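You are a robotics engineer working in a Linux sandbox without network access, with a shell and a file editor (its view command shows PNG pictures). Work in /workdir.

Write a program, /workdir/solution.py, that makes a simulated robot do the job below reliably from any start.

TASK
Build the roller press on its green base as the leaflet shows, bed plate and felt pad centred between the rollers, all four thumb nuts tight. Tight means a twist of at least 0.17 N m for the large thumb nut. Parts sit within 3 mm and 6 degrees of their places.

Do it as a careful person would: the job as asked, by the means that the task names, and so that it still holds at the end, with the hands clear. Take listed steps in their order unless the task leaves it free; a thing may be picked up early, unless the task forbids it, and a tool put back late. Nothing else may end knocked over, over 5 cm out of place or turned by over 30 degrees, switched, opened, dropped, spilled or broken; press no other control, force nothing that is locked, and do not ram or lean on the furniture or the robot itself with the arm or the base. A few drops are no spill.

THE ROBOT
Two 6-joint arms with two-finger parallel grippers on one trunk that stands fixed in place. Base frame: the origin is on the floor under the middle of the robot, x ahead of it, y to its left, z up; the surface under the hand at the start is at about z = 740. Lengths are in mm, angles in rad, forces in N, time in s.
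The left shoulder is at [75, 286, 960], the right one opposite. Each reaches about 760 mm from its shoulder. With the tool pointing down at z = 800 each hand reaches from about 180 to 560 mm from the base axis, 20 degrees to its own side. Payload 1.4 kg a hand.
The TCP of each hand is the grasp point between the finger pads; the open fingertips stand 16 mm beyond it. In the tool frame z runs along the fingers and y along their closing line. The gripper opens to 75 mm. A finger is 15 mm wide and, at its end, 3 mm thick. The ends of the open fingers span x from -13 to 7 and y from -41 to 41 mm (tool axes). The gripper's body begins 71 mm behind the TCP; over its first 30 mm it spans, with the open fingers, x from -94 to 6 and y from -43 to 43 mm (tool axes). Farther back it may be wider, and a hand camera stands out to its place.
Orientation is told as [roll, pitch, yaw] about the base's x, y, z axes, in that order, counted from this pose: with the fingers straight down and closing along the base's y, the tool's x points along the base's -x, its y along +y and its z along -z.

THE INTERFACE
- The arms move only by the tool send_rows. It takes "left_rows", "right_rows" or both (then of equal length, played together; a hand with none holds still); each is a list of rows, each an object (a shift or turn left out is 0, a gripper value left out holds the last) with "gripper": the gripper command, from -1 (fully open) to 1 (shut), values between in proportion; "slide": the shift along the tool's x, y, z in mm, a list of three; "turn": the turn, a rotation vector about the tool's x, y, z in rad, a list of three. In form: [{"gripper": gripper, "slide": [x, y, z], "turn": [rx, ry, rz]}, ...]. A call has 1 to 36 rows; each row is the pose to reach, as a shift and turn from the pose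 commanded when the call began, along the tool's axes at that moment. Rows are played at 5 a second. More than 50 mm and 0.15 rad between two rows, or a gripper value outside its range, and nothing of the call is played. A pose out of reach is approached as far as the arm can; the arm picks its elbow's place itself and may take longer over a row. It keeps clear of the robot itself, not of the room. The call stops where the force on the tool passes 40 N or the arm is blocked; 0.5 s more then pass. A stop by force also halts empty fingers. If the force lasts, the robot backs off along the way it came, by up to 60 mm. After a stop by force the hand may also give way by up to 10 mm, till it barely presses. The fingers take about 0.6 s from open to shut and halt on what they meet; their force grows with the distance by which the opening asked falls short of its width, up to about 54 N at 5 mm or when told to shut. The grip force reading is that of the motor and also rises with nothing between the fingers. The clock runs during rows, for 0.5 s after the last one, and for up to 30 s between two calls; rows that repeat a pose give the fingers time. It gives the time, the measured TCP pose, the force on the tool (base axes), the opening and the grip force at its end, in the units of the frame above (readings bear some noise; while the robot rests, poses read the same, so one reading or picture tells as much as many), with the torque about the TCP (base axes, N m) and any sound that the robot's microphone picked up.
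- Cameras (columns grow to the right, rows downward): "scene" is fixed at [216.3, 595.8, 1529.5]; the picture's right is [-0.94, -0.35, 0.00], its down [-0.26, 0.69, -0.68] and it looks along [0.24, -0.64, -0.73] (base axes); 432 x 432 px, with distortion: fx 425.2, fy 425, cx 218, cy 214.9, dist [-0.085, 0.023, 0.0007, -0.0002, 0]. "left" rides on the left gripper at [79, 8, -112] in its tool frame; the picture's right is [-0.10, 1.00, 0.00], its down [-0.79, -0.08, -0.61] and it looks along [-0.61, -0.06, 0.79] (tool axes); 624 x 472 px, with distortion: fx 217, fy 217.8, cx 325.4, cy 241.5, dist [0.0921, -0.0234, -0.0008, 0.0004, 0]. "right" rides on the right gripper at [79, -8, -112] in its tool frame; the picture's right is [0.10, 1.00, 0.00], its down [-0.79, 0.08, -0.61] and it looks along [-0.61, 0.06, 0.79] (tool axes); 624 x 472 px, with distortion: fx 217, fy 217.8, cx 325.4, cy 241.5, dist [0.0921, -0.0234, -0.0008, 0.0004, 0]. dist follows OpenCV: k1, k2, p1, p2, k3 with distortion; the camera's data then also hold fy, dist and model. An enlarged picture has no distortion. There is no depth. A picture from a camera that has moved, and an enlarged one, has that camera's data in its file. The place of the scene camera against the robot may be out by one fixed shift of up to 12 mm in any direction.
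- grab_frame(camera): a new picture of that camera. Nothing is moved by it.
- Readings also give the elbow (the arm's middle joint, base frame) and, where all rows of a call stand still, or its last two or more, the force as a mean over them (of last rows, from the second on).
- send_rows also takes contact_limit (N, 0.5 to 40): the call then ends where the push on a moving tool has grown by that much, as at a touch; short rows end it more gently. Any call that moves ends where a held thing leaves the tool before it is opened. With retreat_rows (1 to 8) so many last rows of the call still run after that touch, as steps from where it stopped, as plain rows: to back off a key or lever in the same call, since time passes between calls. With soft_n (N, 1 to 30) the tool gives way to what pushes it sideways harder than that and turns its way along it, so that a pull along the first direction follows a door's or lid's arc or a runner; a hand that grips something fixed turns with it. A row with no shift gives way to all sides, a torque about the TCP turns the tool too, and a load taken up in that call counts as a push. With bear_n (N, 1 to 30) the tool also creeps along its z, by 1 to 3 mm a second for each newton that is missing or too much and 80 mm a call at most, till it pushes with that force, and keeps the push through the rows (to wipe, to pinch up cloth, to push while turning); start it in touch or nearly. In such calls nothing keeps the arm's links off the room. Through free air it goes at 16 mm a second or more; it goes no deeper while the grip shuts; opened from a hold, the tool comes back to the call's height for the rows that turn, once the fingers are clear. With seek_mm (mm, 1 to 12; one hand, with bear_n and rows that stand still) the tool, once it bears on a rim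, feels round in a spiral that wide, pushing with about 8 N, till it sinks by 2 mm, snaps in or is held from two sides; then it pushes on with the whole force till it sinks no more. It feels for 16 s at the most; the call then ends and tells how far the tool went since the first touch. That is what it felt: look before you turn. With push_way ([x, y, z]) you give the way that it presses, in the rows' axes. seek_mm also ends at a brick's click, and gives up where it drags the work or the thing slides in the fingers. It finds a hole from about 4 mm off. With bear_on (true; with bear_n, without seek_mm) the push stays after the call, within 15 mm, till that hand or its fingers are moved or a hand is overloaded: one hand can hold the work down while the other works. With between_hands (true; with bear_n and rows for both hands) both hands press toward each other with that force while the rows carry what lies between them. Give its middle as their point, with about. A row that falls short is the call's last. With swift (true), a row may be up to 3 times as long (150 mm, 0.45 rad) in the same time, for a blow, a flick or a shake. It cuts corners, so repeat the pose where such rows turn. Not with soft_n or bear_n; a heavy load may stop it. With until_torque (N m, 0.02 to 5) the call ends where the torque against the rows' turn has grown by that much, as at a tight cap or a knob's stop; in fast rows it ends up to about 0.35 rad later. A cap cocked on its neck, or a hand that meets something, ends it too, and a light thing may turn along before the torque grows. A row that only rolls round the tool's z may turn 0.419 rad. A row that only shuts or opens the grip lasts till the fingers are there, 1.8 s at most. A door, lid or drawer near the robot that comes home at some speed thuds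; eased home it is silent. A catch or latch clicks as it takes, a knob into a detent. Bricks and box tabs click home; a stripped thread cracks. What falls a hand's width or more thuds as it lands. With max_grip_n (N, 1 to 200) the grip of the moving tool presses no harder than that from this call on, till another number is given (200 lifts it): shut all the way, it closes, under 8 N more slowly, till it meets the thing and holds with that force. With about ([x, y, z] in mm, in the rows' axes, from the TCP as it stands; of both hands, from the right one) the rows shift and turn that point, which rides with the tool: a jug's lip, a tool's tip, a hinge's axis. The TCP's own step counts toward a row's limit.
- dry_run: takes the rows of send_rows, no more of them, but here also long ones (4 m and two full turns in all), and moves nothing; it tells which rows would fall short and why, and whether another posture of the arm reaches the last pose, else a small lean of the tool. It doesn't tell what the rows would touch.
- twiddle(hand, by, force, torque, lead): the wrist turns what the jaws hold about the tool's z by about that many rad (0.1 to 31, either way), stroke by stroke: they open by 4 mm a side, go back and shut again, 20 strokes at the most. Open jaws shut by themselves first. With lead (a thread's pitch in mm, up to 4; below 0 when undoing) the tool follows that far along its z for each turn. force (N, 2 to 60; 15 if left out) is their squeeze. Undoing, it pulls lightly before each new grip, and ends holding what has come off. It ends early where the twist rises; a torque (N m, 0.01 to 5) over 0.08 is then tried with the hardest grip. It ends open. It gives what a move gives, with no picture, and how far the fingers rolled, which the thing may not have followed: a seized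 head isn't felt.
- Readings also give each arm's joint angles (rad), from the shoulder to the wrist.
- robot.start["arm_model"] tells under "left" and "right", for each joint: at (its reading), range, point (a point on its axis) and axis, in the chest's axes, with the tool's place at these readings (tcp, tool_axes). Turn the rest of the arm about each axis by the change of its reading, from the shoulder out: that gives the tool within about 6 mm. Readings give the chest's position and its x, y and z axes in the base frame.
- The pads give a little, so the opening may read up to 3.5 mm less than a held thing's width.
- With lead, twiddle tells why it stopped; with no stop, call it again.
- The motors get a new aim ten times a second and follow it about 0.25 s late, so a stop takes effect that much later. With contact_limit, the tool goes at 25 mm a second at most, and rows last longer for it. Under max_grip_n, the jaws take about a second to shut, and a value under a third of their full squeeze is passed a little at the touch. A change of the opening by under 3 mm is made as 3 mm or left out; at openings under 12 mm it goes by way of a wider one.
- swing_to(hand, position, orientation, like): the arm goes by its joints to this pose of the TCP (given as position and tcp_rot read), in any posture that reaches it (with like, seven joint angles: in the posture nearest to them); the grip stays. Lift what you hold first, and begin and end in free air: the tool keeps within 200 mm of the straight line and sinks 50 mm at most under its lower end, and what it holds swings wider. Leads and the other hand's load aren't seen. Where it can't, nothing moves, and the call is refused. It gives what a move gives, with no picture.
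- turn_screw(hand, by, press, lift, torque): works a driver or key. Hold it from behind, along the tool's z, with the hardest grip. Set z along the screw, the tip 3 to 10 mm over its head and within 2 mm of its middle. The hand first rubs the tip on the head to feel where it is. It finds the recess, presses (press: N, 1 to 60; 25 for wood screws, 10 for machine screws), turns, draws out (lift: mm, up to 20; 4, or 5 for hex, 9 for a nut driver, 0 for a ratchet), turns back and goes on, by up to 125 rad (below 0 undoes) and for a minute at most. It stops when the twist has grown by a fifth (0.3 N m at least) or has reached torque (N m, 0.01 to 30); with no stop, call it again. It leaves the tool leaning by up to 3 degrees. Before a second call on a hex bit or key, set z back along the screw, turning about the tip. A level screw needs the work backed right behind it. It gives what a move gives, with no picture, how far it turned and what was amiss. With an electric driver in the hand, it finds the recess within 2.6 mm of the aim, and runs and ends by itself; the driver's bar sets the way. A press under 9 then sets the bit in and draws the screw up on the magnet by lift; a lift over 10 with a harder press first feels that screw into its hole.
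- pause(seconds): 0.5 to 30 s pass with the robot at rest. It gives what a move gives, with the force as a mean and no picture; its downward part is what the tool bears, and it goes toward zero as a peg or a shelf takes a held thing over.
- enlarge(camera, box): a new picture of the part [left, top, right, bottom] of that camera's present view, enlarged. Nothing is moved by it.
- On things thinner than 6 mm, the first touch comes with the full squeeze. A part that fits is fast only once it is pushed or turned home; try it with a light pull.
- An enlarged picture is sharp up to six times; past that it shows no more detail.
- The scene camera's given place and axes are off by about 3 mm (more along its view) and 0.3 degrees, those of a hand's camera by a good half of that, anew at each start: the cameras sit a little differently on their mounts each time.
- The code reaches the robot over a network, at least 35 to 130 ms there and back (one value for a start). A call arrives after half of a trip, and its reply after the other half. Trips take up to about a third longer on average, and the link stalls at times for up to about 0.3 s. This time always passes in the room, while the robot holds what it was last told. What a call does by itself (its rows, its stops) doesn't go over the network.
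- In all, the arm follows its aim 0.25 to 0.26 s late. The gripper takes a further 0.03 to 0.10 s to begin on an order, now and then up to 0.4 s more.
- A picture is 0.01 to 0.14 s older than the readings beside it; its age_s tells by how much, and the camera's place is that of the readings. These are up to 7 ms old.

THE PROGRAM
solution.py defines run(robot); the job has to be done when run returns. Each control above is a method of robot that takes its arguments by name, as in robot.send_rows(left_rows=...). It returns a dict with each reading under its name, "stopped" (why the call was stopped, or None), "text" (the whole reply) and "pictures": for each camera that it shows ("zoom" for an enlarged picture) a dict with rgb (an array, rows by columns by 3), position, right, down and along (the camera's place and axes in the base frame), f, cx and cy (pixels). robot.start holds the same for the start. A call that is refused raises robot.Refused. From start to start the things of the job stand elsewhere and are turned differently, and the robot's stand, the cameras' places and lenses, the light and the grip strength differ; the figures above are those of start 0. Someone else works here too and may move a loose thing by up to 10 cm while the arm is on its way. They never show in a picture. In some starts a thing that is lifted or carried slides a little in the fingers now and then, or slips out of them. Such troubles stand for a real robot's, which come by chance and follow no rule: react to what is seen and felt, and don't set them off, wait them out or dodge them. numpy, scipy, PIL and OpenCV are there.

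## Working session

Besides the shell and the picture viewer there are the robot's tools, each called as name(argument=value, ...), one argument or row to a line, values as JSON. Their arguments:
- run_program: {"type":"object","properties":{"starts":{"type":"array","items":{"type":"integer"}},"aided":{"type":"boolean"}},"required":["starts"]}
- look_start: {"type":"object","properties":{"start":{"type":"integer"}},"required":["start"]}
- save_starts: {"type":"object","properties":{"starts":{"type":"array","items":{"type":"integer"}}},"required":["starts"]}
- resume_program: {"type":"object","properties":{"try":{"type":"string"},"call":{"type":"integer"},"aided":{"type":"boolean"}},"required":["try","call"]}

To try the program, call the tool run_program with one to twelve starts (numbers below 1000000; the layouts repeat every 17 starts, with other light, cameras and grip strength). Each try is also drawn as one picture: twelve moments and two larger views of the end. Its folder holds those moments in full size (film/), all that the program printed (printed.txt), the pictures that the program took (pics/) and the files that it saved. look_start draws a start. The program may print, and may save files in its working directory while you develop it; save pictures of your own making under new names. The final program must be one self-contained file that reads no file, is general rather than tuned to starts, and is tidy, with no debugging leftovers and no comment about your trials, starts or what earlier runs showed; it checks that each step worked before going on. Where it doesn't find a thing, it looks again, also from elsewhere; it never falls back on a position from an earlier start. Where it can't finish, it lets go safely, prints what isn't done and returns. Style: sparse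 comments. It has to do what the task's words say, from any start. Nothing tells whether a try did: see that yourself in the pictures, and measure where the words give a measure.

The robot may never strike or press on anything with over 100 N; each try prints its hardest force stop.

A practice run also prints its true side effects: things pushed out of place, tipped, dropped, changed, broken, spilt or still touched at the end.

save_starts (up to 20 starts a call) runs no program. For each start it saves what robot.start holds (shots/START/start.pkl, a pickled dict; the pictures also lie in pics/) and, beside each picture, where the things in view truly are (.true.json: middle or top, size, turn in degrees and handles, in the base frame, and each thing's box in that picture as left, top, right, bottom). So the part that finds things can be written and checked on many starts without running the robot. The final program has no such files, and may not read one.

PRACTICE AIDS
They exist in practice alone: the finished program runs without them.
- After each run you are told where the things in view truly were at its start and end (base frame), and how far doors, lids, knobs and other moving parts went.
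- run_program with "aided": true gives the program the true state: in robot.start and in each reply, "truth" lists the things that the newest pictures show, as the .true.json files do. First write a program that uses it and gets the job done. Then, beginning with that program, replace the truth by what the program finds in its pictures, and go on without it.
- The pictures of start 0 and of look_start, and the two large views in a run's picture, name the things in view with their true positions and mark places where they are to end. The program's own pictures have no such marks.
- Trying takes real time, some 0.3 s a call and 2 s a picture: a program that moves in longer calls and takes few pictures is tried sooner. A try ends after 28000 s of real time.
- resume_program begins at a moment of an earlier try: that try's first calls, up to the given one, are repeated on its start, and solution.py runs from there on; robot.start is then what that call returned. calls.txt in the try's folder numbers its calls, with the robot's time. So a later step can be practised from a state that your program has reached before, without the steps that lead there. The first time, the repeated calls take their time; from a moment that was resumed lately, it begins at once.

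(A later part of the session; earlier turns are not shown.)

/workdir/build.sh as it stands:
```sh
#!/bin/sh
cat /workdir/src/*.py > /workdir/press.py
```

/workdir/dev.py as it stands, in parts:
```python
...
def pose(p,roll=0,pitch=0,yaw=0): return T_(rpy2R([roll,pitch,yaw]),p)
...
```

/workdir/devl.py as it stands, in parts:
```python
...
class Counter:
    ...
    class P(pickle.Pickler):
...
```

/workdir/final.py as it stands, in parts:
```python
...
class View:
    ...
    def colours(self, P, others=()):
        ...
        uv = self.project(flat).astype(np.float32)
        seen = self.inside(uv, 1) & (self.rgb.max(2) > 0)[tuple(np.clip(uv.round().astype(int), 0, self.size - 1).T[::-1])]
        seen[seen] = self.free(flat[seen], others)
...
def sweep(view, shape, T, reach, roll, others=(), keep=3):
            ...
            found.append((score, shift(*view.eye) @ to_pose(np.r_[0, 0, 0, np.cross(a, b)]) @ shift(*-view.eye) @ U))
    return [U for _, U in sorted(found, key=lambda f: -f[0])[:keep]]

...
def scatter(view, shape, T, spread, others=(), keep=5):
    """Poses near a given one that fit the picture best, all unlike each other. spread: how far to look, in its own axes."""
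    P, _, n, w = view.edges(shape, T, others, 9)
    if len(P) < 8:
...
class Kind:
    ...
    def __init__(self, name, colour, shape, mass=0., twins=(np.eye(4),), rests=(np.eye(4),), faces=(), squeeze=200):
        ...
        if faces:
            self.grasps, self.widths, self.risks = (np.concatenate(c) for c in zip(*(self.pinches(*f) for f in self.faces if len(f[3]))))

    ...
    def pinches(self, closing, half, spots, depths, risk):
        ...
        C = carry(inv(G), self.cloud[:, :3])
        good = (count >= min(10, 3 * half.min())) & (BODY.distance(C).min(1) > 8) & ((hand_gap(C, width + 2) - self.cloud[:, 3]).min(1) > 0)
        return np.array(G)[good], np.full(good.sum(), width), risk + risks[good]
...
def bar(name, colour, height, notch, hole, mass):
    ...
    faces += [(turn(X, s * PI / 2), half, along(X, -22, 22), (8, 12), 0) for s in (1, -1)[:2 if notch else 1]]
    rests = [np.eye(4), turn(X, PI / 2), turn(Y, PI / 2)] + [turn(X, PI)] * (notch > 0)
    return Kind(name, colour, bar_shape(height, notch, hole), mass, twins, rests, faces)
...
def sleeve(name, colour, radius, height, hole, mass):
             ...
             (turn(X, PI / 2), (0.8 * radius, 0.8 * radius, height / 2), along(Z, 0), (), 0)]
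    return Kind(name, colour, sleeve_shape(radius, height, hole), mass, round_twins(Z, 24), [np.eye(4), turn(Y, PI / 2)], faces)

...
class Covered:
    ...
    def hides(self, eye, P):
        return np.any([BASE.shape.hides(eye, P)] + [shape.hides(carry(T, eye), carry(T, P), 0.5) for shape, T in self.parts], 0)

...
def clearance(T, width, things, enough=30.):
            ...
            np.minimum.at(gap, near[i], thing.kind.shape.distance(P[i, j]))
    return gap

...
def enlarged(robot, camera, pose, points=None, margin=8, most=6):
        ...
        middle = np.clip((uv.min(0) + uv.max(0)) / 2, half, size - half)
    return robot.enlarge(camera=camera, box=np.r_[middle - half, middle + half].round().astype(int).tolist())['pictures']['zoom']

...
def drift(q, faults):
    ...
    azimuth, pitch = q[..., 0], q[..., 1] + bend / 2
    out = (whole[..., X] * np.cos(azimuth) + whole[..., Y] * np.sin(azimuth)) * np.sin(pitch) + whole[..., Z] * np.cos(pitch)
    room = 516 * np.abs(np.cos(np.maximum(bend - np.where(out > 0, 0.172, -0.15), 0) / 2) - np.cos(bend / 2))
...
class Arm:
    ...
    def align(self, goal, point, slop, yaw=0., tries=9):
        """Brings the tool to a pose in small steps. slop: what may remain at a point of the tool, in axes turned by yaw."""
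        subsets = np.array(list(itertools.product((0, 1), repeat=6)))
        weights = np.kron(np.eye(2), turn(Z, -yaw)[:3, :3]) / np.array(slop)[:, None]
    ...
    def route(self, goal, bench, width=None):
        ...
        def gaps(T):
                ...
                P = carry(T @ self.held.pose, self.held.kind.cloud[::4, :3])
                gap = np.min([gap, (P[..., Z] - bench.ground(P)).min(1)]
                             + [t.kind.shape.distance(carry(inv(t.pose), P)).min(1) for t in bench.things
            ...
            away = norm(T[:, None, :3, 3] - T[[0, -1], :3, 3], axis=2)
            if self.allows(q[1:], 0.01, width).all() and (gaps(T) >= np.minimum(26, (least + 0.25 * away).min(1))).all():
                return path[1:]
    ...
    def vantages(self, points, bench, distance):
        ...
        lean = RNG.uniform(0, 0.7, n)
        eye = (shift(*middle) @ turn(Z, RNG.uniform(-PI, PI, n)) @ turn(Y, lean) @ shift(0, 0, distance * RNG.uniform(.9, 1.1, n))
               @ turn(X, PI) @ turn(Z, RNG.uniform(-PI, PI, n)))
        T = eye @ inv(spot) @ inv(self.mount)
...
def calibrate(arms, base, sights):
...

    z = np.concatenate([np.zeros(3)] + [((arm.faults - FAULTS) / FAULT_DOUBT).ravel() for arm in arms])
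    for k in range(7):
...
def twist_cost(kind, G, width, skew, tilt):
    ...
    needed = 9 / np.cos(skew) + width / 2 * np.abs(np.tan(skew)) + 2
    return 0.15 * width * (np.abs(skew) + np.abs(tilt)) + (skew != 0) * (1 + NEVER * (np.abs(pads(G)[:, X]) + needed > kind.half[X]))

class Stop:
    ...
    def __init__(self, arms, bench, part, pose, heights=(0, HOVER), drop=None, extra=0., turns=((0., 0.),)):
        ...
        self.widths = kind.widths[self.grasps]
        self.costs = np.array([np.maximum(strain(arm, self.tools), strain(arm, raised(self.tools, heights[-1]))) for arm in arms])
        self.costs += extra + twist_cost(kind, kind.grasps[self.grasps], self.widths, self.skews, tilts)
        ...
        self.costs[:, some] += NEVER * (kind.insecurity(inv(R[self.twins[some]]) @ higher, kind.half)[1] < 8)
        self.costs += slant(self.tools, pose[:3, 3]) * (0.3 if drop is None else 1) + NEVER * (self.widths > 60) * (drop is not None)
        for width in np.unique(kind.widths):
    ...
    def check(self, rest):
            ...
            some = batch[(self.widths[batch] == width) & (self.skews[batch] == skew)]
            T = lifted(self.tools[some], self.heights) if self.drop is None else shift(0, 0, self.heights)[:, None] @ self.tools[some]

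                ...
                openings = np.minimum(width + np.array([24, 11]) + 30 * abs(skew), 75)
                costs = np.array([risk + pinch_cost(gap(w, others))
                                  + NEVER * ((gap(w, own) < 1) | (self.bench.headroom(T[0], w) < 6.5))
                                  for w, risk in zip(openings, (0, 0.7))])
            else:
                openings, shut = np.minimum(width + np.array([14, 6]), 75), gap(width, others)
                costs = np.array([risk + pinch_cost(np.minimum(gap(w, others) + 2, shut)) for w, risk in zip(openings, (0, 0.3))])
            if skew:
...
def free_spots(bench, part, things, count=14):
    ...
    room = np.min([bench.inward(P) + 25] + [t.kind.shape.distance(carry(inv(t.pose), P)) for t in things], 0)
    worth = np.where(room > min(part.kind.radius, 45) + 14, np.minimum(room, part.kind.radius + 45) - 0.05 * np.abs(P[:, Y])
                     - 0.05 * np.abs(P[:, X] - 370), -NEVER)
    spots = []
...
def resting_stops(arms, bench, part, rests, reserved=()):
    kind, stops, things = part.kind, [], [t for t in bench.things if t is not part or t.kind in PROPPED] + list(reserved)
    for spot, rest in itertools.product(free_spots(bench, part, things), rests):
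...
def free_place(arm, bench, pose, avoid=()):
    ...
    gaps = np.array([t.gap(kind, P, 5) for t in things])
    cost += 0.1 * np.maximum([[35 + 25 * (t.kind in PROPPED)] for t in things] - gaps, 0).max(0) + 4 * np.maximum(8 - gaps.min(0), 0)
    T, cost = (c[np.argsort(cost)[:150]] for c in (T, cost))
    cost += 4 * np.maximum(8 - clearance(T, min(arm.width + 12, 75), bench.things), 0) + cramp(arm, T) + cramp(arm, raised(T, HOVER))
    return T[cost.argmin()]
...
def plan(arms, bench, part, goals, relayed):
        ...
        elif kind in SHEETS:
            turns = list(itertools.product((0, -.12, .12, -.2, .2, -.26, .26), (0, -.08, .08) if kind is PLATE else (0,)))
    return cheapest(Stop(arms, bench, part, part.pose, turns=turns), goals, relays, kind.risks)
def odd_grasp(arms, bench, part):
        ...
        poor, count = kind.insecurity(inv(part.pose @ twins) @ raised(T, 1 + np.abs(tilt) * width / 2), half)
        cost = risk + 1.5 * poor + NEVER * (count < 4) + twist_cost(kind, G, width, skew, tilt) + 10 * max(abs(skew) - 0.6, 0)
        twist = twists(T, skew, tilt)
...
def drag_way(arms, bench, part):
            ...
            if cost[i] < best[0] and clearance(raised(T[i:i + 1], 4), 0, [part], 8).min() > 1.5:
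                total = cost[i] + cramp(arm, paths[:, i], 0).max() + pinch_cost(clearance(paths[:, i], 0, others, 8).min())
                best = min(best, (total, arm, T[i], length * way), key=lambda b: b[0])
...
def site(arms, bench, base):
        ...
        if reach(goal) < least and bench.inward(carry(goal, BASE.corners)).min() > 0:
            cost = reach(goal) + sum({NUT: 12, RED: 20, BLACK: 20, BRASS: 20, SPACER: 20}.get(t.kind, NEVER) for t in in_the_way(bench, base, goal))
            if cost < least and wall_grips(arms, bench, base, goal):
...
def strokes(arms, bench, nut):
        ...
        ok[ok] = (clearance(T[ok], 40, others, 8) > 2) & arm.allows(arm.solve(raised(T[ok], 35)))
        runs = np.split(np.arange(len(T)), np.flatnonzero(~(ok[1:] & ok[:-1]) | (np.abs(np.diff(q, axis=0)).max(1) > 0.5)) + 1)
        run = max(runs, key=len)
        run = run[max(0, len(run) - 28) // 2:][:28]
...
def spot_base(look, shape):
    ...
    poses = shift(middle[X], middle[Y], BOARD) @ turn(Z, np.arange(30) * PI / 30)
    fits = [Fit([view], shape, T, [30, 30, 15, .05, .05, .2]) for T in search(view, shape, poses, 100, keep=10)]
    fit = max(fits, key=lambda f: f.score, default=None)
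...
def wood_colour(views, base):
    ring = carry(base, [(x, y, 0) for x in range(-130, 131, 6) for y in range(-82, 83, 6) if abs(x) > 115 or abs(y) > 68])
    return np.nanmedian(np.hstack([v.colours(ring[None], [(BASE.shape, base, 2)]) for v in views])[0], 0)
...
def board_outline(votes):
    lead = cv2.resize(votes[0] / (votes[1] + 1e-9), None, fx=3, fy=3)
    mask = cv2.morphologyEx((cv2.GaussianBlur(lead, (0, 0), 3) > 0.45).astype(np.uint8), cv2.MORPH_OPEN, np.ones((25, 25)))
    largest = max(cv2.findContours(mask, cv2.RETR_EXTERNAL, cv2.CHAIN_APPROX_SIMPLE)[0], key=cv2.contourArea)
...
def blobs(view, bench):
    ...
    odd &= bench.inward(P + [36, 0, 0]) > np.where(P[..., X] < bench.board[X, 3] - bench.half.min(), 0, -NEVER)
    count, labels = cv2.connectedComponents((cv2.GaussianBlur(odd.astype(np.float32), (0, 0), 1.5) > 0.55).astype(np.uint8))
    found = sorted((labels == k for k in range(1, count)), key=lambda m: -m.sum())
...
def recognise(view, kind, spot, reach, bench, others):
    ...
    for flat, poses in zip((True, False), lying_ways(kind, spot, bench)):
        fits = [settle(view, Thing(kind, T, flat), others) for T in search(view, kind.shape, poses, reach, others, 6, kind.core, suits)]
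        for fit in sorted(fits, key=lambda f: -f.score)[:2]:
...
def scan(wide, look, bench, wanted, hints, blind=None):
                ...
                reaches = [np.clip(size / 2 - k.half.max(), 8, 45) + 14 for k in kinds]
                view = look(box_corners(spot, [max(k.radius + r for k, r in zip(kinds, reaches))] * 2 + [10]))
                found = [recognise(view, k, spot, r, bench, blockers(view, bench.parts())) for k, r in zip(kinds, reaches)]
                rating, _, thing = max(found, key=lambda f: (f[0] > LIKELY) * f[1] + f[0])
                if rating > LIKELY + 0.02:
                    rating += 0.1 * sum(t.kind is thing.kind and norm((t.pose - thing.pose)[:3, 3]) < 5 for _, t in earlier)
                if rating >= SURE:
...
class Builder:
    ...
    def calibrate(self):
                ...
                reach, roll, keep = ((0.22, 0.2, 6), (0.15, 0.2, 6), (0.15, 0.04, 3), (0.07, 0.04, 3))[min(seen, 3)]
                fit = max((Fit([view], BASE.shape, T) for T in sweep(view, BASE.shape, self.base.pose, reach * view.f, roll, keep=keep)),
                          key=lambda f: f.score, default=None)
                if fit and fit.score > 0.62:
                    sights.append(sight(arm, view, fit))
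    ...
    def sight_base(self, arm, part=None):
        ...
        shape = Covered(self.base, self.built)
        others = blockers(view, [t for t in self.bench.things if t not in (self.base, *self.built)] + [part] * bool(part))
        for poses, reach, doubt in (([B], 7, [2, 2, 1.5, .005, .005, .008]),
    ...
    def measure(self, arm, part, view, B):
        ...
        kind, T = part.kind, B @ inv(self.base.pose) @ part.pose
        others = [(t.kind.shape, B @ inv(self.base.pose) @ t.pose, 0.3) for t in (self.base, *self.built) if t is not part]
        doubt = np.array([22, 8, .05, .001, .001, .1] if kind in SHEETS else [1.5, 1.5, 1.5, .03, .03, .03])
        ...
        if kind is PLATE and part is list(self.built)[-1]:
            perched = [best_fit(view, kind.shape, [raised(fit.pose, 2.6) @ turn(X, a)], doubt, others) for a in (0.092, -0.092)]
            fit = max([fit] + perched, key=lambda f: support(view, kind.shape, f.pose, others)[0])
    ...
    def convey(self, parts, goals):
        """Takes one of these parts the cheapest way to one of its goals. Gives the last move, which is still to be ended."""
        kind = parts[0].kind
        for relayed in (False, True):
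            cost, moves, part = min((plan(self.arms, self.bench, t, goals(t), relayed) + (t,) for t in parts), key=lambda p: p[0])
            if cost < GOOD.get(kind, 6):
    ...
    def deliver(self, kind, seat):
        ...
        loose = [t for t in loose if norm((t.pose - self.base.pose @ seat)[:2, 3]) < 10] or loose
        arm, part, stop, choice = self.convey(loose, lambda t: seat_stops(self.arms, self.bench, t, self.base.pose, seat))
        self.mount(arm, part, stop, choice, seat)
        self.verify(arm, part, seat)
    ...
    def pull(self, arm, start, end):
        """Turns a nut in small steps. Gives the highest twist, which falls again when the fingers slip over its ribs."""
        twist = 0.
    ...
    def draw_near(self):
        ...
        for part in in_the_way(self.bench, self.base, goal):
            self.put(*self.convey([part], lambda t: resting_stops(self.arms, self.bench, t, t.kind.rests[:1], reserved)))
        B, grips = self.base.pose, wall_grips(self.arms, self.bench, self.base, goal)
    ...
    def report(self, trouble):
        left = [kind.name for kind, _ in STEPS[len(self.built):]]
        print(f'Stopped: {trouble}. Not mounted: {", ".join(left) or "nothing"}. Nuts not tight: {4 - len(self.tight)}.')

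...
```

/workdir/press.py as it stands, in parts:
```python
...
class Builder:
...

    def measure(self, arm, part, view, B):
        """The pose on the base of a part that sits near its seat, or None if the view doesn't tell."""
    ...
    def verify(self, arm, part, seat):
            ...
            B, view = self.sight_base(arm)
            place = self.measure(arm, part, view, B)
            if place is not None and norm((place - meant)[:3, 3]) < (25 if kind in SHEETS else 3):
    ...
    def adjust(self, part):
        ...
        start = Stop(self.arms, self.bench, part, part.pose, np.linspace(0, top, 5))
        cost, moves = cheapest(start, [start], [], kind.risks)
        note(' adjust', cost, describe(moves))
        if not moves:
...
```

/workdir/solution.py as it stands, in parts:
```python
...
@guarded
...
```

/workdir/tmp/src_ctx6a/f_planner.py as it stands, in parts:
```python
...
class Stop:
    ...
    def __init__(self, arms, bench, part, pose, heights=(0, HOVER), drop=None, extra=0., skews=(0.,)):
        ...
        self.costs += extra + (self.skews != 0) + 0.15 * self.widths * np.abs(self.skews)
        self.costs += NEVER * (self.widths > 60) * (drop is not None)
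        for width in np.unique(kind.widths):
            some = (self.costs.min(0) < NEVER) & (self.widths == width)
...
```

```bash
cd /workdir && cp final.py tmp/final_a.py && cat > tmp/wrap.py <<'EOF'
import re,tokenize,io
exec(open('/workdir/tmp/ed.py').read())
def brk(p,key,at,paren=None):
    """Break the long line holding key just before the text at."""
    L=open(p).read().split('\n'); I=[i for i,l in enumerate(L) if key in l and len(l)>120]; assert len(I)==1,(key,I); i=I[0]; l=L[i]
    if paren:
        k=l.index(paren)+len(paren); end=':' if l.endswith(':') else ''
        l=l[:k]+'('+l[k:len(l)-len(end)]+')'+end
    j=l.index(at); st=[]
    for k,ch in enumerate(l[:j]):
        if ch in '([{': st.append(k)
        elif ch in ')]}' and st: st.pop()
    ind=st[-1]+1 if st else len(l)-len(l.lstrip())
    if l.lstrip().startswith('if (') and len(st)==1: ind+=4
    L[i:i+1]=[l[:j].rstrip(),' '*ind+l[j:]]; open(p,'w').write('\n'.join(L))
sub(c,'''        seen = self.inside(uv, 1) & (self.rgb.max(2) > 0)[tuple(np.clip(uv.round().astype(int), 0, self.size - 1).T[::-1])]''','''        seen = self.inside(uv, 1) & (self.rgb.max(2) > 0)[self.cells(*uv.T)]''')
sub(c,'all unlike each other. spread','all unlike each other.\n    spread')
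sub(d,'''            self.grasps, self.widths, self.risks = (np.concatenate(c) for c in zip(*(self.pinches(*f) for f in self.faces if len(f[3]))))''','''            pinches = [self.pinches(*f) for f in self.faces if len(f[3])]
            self.grasps, self.widths, self.risks = (np.concatenate(c) for c in zip(*pinches))''')
brk(d,'good = (count','& ((hand_gap','good = ')
brk(d,'return Kind(name, colour, sleeve','[np.eye(4), turn')
brk(d,'return np.any([BASE','+ [shape.hides')
sub(e,'''    return robot.enlarge(camera=camera, box=np.r_[middle - half, middle + half].round().astype(int).tolist())['pictures']['zoom']''','''    box = np.r_[middle - half, middle + half].round().astype(int).tolist()
    return robot.enlarge(camera=camera, box=box)['pictures']['zoom']''')
brk(e,'out = (whole','+ whole[..., Z]','out = ')
sub(e,'in small steps. slop','in small steps.\n        slop')
sub(e,between(e,"                gap = np.min([gap, (P[..., Z]","            return gap"),'''                reach = 2 * self.held.kind.radius + 30
                gap = np.min([gap, (P[..., Z] - bench.ground(P)).min(1)]
                             + [t.kind.shape.distance(carry(inv(t.pose), P)).min(1) for t in bench.things
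                                if norm(P[:, 0] - t.pose[:3, 3], axis=1).min() < t.kind.radius + reach], 0)
''')
brk(e,'if self.allows(q[1:]','and (gaps','if ')
sub(e,''' @ shift(0, 0, distance * RNG.uniform(.9, 1.1, n))
               @ turn(X, PI)''','''
               @ shift(0, 0, distance * RNG.uniform(.9, 1.1, n)) @ turn(X, PI)''')
brk(f,'return 0.15 * width','+ (skew != 0)','return ')
brk(f,'self.costs = np.array','for arm in arms')
sub(f,''' else 1) + NEVER * (self.widths > 60)''',''' else 1)
        self.costs += NEVER * (self.widths > 60)''')
brk(f,'T = lifted(self.tools[some]','else shift','T = ')
brk(f,'pinch_cost(np.minimum(gap(w','for w, risk')
sub(f,''' + 45) - 0.05 * np.abs(P[:, Y])
                     - 0.05''',''' + 45)
                     - 0.05 * np.abs(P[:, Y]) - 0.05''')
sub(f,'''    kind, stops, things = part.kind, [], [t for''','''    kind, stops = part.kind, []
    things = [t for''')
sub(f,'''.max(0) + 4 * np.maximum(8 - gaps''','''.max(0)
    cost += 4 * np.maximum(8 - gaps''')
sub(f,''', 0) + cramp(arm, T) + cramp''',''', 0)
    cost += cramp(arm, T) + cramp''')
brk(f,'turns = list(itertools','(0, -.08')
brk(f,'cost = risk + 1.5','+ 10 * max','cost = ')
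brk(f,'total = cost[i] + cramp(arm, paths','+ pinch_cost','total = ')
brk(f,'cost = reach(goal) + sum','for t in in_the')
sub(f,'''        runs = np.split(np.arange(len(T)), np.flatnonzero(~(ok[1:] & ok[:-1]) | (np.abs(np.diff(q, axis=0)).max(1) > 0.5)) + 1)
        run = max(runs, key=len)''','''        breaks = ~(ok[1:] & ok[:-1]) | (np.abs(np.diff(q, axis=0)).max(1) > 0.5)
        run = max(np.split(np.arange(len(T)), np.flatnonzero(breaks) + 1), key=len)''')
brk(g,'ring = carry','if abs(x)')
brk(g,'mask = cv2.morph','cv2.MORPH_OPEN')
sub(g,'''    count, labels = cv2.connectedComponents((cv2.GaussianBlur(odd.astype(np.float32), (0, 0), 1.5) > 0.55).astype(np.uint8))''','''    odd = cv2.GaussianBlur(odd.astype(np.float32), (0, 0), 1.5) > 0.55
    count, labels = cv2.connectedComponents(odd.astype(np.uint8))''')
brk(g,'fits = [settle','for T in search')
brk(g,'found = [recognise','for k, r in')
brk(g,'rating += 0.1','for _, t')
sub(h,between(h,'                fit = max((Fit([view], BASE.shape, T) for T in sweep','                if fit and fit.score > 0.62'),'''                poses = sweep(view, BASE.shape, self.base.pose, reach * view.f, roll, keep=keep)
                fit = max((Fit([view], BASE.shape, T) for T in poses), key=lambda f: f.score, default=None)
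''')
brk(h,'others = blockers(view, [t for t in self.bench.things if','+ [part] * bool')
brk(h,'others = [(t.kind.shape, B @','for t in (self')
brk(h,'perched = [best_fit','for a in')
sub(h,'one of its goals. Gives','one of its goals.\n        Gives')
brk(h,'cost, moves, part = min','key=lambda')
sub(h,'''self.convey(loose, lambda t: seat_stops''','''self.convey(
            loose, lambda t: seat_stops''')
sub(h,'Turns a nut in small steps. Gives the highest twist, which falls again when','Turns a nut in small steps. Gives the highest twist, which falls when')
sub(h,'''self.convey([part], lambda t: resting''','''self.convey(
                [part], lambda t: resting''')
sub(h,'''or "nothing"}. Nuts''','''or "nothing"}.',
              f'Nuts''')
EOF
python tmp/wrap.py && ./build.sh && python make_final.py && awk 'length>120' final.py; python - <<'EOF'
import ast,difflib,re,collections,builtins,symtable
A,B=(ast.unparse(ast.parse(open(p).read())).split('\n') for p in ('/workdir/tmp/final_a.py','/workdir/final.py'))
for l in difflib.unified_diff(A,B,n=0,lineterm=''):
    if l[0]!='@': print(l[:1],l[1:].strip()[:170])
s=open('/workdir/final.py').read(); t=ast.parse(s)
cnt=collections.Counter(re.findall(r'\w+',s))
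print('once:',[n.name for n in ast.walk(t) if isinstance(n,(ast.FunctionDef,ast.ClassDef)) and cnt[n.name]<2],[n.id for b in t.body if isinstance(b,ast.Assign) for n in ast.walk(b) if isinstance(n,ast.Name) and isinstance(n.ctx,ast.Store) and cnt[n.id]<2])
for fn in ast.walk(t):
    if isinstance(fn,ast.FunctionDef):
        st={n.id for n in ast.walk(fn) if isinstance(n,ast.Name) and isinstance(n.ctx,ast.Store)}|{a.arg for a in fn.args.args}; ld={n.id for n in ast.walk(fn) if isinstance(n,ast.Name) and isinstance(n.ctx,ast.Load)}
        if st-ld-{'_','self'}: print('unused',fn.name,st-ld)
at=collections.defaultdict(set)
for n in ast.walk(t):
    if isinstance(n,ast.Attribute): at[n.attr].add(type(n.ctx).__name__)
print([k for k,v in at.items() if 'Load' not in v])
ns={}; exec(s,ns)
def walk(tb):
    for sy in tb.get_symbols():
        if sy.is_global() and sy.is_referenced() and sy.get_name() not in ns and not hasattr(builtins,sy.get_name()): print('undefined',sy.get_name(),tb.get_name())
    for ch in tb.get_children(): walk(ch)
walk(symtable.symtable(s,'f','exec'))
print(re.findall(r'.*\b(?:open|print|note|show|check)\(.*',s))
EOF
head -22 final.py; tail -75 final.py
```

```text
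- --
+ ++
- seen = self.inside(uv, 1) & (self.rgb.max(2) > 0)[tuple(np.clip(uv.round().astype(int), 0, self.size - 1).T[::-1])]
+ seen = self.inside(uv, 1) & (self.rgb.max(2) > 0)[self.cells(*uv.T)]
- """Poses near a given one that fit the picture best, all unlike each other. spread: how far to look, in its own axes."""
+ """Poses near a given one that fit the picture best, all unlike each other.
+ spread: how far to look, in its own axes."""
- self.grasps, self.widths, self.risks = (np.concatenate(c) for c in zip(*(self.pinches(*f) for f in self.faces if len(f[3]))))
+ pinches = [self.pinches(*f) for f in self.faces if len(f[3])]
+ self.grasps, self.widths, self.risks = (np.concatenate(c) for c in zip(*pinches))
- return robot.enlarge(camera=camera, box=np.r_[middle - half, middle + half].round().astype(int).tolist())['pictures']['zoom']
+ box = np.r_[middle - half, middle + half].round().astype(int).tolist()
+ return robot.enlarge(camera=camera, box=box)['pictures']['zoom']
- """Brings the tool to a pose in small steps. slop: what may remain at a point of the tool, in axes turned by yaw."""
+ """Brings the tool to a pose in small steps.
+ slop: what may remain at a point of the tool, in axes turned by yaw."""
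- gap = np.min([gap, (P[..., Z] - bench.ground(P)).min(1)] + [t.kind.shape.distance(carry(inv(t.pose), P)).min(1) for t in bench.things if norm(P[:, 0] - t.pose[:3, 3], axi
+ reach = 2 * self.held.kind.radius + 30
+ gap = np.min([gap, (P[..., Z] - bench.ground(P)).min(1)] + [t.kind.shape.distance(carry(inv(t.pose), P)).min(1) for t in bench.things if norm(P[:, 0] - t.pose[:3, 3], axi
- self.costs += slant(self.tools, pose[:3, 3]) * (0.3 if drop is None else 1) + NEVER * (self.widths > 60) * (drop is not None)
+ self.costs += slant(self.tools, pose[:3, 3]) * (0.3 if drop is None else 1)
+ self.costs += NEVER * (self.widths > 60) * (drop is not None)
- kind, stops, things = (part.kind, [], [t for t in bench.things if t is not part or t.kind in PROPPED] + list(reserved))
+ kind, stops = (part.kind, [])
+ things = [t for t in bench.things if t is not part or t.kind in PROPPED] + list(reserved)
- cost += 0.1 * np.maximum([[35 + 25 * (t.kind in PROPPED)] for t in things] - gaps, 0).max(0) + 4 * np.maximum(8 - gaps.min(0), 0)
+ cost += 0.1 * np.maximum([[35 + 25 * (t.kind in PROPPED)] for t in things] - gaps, 0).max(0)
+ cost += 4 * np.maximum(8 - gaps.min(0), 0)
- cost += 4 * np.maximum(8 - clearance(T, min(arm.width + 12, 75), bench.things), 0) + cramp(arm, T) + cramp(arm, raised(T, HOVER))
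+ cost += 4 * np.maximum(8 - clearance(T, min(arm.width + 12, 75), bench.things), 0)
+ cost += cramp(arm, T) + cramp(arm, raised(T, HOVER))
- runs = np.split(np.arange(len(T)), np.flatnonzero(~(ok[1:] & ok[:-1]) | (np.abs(np.diff(q, axis=0)).max(1) > 0.5)) + 1)
- run = max(runs, key=len)
+ breaks = ~(ok[1:] & ok[:-1]) | (np.abs(np.diff(q, axis=0)).max(1) > 0.5)
+ run = max(np.split(np.arange(len(T)), np.flatnonzero(breaks) + 1), key=len)
- count, labels = cv2.connectedComponents((cv2.GaussianBlur(odd.astype(np.float32), (0, 0), 1.5) > 0.55).astype(np.uint8))
+ odd = cv2.GaussianBlur(odd.astype(np.float32), (0, 0), 1.5) > 0.55
+ count, labels = cv2.connectedComponents(odd.astype(np.uint8))
- fit = max((Fit([view], BASE.shape, T) for T in sweep(view, BASE.shape, self.base.pose, reach * view.f, roll, keep=keep)), key=lambda f: f.score, default=None)
+ poses = sweep(view, BASE.shape, self.base.pose, reach * view.f, roll, keep=keep)
+ fit = max((Fit([view], BASE.shape, T) for T in poses), key=lambda f: f.score, default=None)
- """Takes one of these parts the cheapest way to one of its goals. Gives the last move, which is still to be ended."""
+ """Takes one of these parts the cheapest way to one of its goals.
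+ Gives the last move, which is still to be ended."""
- """Turns a nut in small steps. Gives the highest twist, which falls again when the fingers slip over its ribs."""
+ """Turns a nut in small steps. Gives the highest twist, which falls when the fingers slip over its ribs."""
- print(f"Stopped: {trouble}. Not mounted: {', '.join(left) or 'nothing'}. Nuts not tight: {4 - len(self.tight)}.")
+ print(f"Stopped: {trouble}. Not mounted: {', '.join(left) or 'nothing'}.", f'Nuts not tight: {4 - len(self.tight)}.')
once: [] []
unused vantages {'row'}
unused measure {'arm'}
unused adjust {'_', 'cost'}
[]
undefined y top
undefined x top
undefined lo top
undefined hi top
undefined c top
undefined z top
undefined a top
undefined b top
undefined d top
undefined side top
undefined kind top
undefined size top
['        self.note(robot.start)', '    def note(self, reply):', '            self.note(reply)', '            arm.note(reply)', '                arm.other.note(reply)', '    def check(self, rest):', '                    stops[k].check(rest)', "                print(f'Trying again: {trouble}.')", '        print(f\'Stopped: {trouble}. Not mounted: {", ".join(left) or "nothing"}.\',', "        print('The press is built. Twist at the nuts:', *(f'{t:.2f}' for t in builder.tight.values()), 'N m.')"]
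"""Builds the roller press. Lengths are in mm, angles in rad, poses are 4 x 4 matrices."""
import itertools
from contextlib import suppress

import cv2
import numpy as np
from scipy.spatial import ConvexHull
from scipy.spatial.transform import Rotation

inv, norm, PI = np.linalg.inv, np.linalg.norm, np.pi
X, Y, Z = 0, 1, 2
AXES = np.eye(3)
RNG = np.random.default_rng(0)


class Trouble(Exception):
    """A step did not come off."""


# ---------------------------------------------------------------- geometry

def turn(axis, angle):
                self.find_base()
                self.check_base()
        if self.last_seen:
            places, self.last_seen = self.last_seen, []
            self.search(places, expected=True)

    def lay_down(self, arm, avoid=()):
        """Puts the held part on a free spot, on the side that is now lowest."""
        kind, now = arm.held.kind, arm.tool() @ arm.held.pose
        ups = (np.array(kind.rests)[:, None] @ kind.twins)[..., Z, :3].reshape(-1, 3)
        up = now[:3, :3] @ ups[(ups @ now[Z, :3]).argmax()]
        now = to_pose(np.r_[0, 0, 0, np.cross(up, AXES[Z]) * np.arccos(min(up[Z], 1)) / max(norm(up[:2]), 1e-9)]) @ now
        low = min((carry(now, kind.cloud[:, :3])[:, Z] - kind.cloud[:, 3]).min(),
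                  carry(now @ inv(arm.held.pose), hand_points(arm.width + 12))[:, Z].min() - 1)
        T = free_place(arm, self.bench, frame(now[:3, :3], [0, 0, BOARD + now[Z, 3] - low + 0.5]), avoid)
        self.travel(arm, arm.solve(raised(T, HOVER)))
        self.set_down(arm, Thing(kind, now), T, min(arm.width + 12, 75))

    def persist(self, step, *arguments, tries=10):
        """Does a step, and again after a trouble."""
        for attempt in range(tries):
            try:
                if self.troubled:
                    self.recover()
                self.troubled = False
                return step(*arguments)
            except (Trouble, ValueError, self.robot.Refused) as trouble:
                self.troubled = True
                if attempt == tries - 1:
                    raise Trouble(trouble) from None
                print(f'Trying again: {trouble}.')

    def prepare(self):
        for arm in self.arms:
            arm.swing(arm.parked())
        self.bench.clutter = 90
        for step in (self.find_base, self.calibrate, self.survey):
            self.persist(step, tries=3)

    def build(self):
        with suppress(Trouble):
            self.persist(self.draw_near, tries=4)
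        flip = turn(Z, PI * (self.base.pose[X, Y] < 0))
        for kind, seat in STEPS:
            self.persist(self.deliver, kind, flip @ seat)
            if kind in (PLATE, FELT, PLAIN):
                self.persist(self.centre, tries=4)
            if kind is NUT:
                self.persist(self.tighten, list(self.built)[-1], tries=4)
        for nut in list(self.built)[-4:]:
            self.persist(self.tighten, nut, tries=4)
        self.persist(self.centre, tries=4)

    def withdraw(self):
        self.free_hands()
        for arm in self.arms:
            self.drive(arm, arm.parked())

    def report(self, trouble):
        left = [kind.name for kind, _ in STEPS[len(self.built):]]
        print(f'Stopped: {trouble}. Not mounted: {", ".join(left) or "nothing"}.',
              f'Nuts not tight: {4 - len(self.tight)}.')


def run(robot):
    builder = Builder(robot)
    try:
        builder.prepare()
        builder.build()
        print('The press is built. Twist at the nuts:', *(f'{t:.2f}' for t in builder.tight.values()), 'N m.')
    except (Trouble, robot.Refused) as trouble:
        builder.report(trouble)
    for _ in range(3):
        with suppress(Trouble, robot.Refused):
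            return builder.withdraw()
```

```bash
cd /workdir && python - <<'EOF'
exec(open('tmp/ed.py').read())
sub(h,'def measure(self, arm, part','def measure(self, part')
sub(h,'self.measure(arm, part','self.measure(part',2)
sub(h,'''        cost, moves = cheapest(start, [start], [], kind.risks)
        note(' adjust', cost, ''','''        _, moves = cheapest(start, [start], [], kind.risks)
        note(' adjust', ''')
EOF
./build.sh && python make_final.py && cat > t35.py <<'EOF'
from devl import *
import glob
for p in sorted(glob.glob('runs/04[45]_*/s3.ck')):
    b=load(p,None)
    if '044' in p: renew(b,int(p.split('start')[1].split('/')[0]))
    flip = turn(Z, PI * (b.base.pose[X, Y] < 0)); kind,seat=STEPS[len(b.built)]
    t=[t for t in b.loose() if t.kind is kind][0]
    cost,moves=plan(b.arms,b.bench,t,seat_stops(b.arms,b.bench,t,b.base.pose,flip@seat),True)
    arm,st,ch=moves[-1][:3]; b.take_off(t); arm.held=Thing(kind,inv(st.pinch(ch)[0])); arm.width=55
    T=free_place(arm,b.bench,shift(0,0,BOARD+4.5)); P=T@arm.held.pose
    print(p[5:],round(cost,1),len(moves),P[:2,3].round(),round(np.degrees(heading(P))),min((round(float(u.gap(kind,P)),1),u.kind.name) for u in b.bench.things),b.bench.inward(carry(P,kind.corners)).min().round(),sum(u.kind.name=='stand' for u in b.bench.things))
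EOF
timeout 560 python t35.py
```

```text
044_start0/s3.ck 18.3 1 [552.  61.] 82 (27.1, 'green press base') 79.0 1
044_start11/s3.ck 7.6 1 [521.  65.] 87 (35.8, 'green press base') 15.0 1
044_start12/s3.ck 12.7 1 [ 441. -247.] -51 (11.2, 'white spacer') -23.0 1
044_start14/s3.ck 12.8 1 [ 494. -248.] 2 (8.3, 'stand') -15.0 1
044_start15/s3.ck 9.9 1 [490. -23.] 16 (7.2, 'green press base') 32.0 1
044_start16/s3.ck 13.9 1 [554. 158.] 80 (33.3, 'green press base') 72.0 1
044_start2/s3.ck 15.1 1 [558.  84.] 77 (33.2, 'green press base') 63.0 1
044_start4/s3.ck 2.9 1 [ 378. -245.] -20 (11.7, 'hard felt pad') 8.0 1
044_start7/s3.ck 10.8 1 [ 300. -108.] 90 (18.9, 'white spacer') -28.0 1
044_start8/s3.ck 8.0 1 [436. -77.] 10 (7.1, 'green press base') 36.0 1
044_start9/s3.ck 8.2 1 [436. 299.] 7 (41.5, 'large thumb nut') 36.0 1
045_start11/s3.ck 7.8 1 [326. 300.] 63 (9.4, 'brass saddle') 10.0 1
```

```bash
cd /workdir && cp final.py solution.py && cp -r src tmp/src_ctx12b && cp final.py tmp/final_B.py && md5sum solution.py && grep -n "#" solution.py | cut -c1-140
```

```text
43070660f54b1cd09e09fc2f12f3569d  solution.py
20:# ---------------------------------------------------------------- geometry
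201:# ---------------------------------------------------------------- kinematics
202:# Joints: azimuth, shoulder, elbow, wrist pitch, wrist yaw, roll. Both arms are alike in these terms.
256:# ---------------------------------------------------------------- pictures
469:# ---------------------------------------------------------------- the press and the hand
519:# Cuts through a finger: z, x from and to, inner and outer face beyond half the opening.
559:# The least and most redness, yellowness and brightness of the materials.
664:# The leaflet's steps: each part and its place on the base.
749:# ---------------------------------------------------------------- the arms
751:# Faults of an arm: joint offsets, sag, play, the camera's seat and the foot's seat.
1097:# ---------------------------------------------------------------- planning
1455:# ---------------------------------------------------------------- finding things
1668:# ---------------------------------------------------------------- the work
1670:# How far above its seat a part meets its guides, if these are not the studs, and how finely it is set down.
1674:# Where to aim in turn at a guide that isn't met: along the camera's line of sight and across it.
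1687:    # Moving
1715:    # Looking
1852:    # Handling
2166:            # Fingertips that rub on the bar would feign a tight nut.
```

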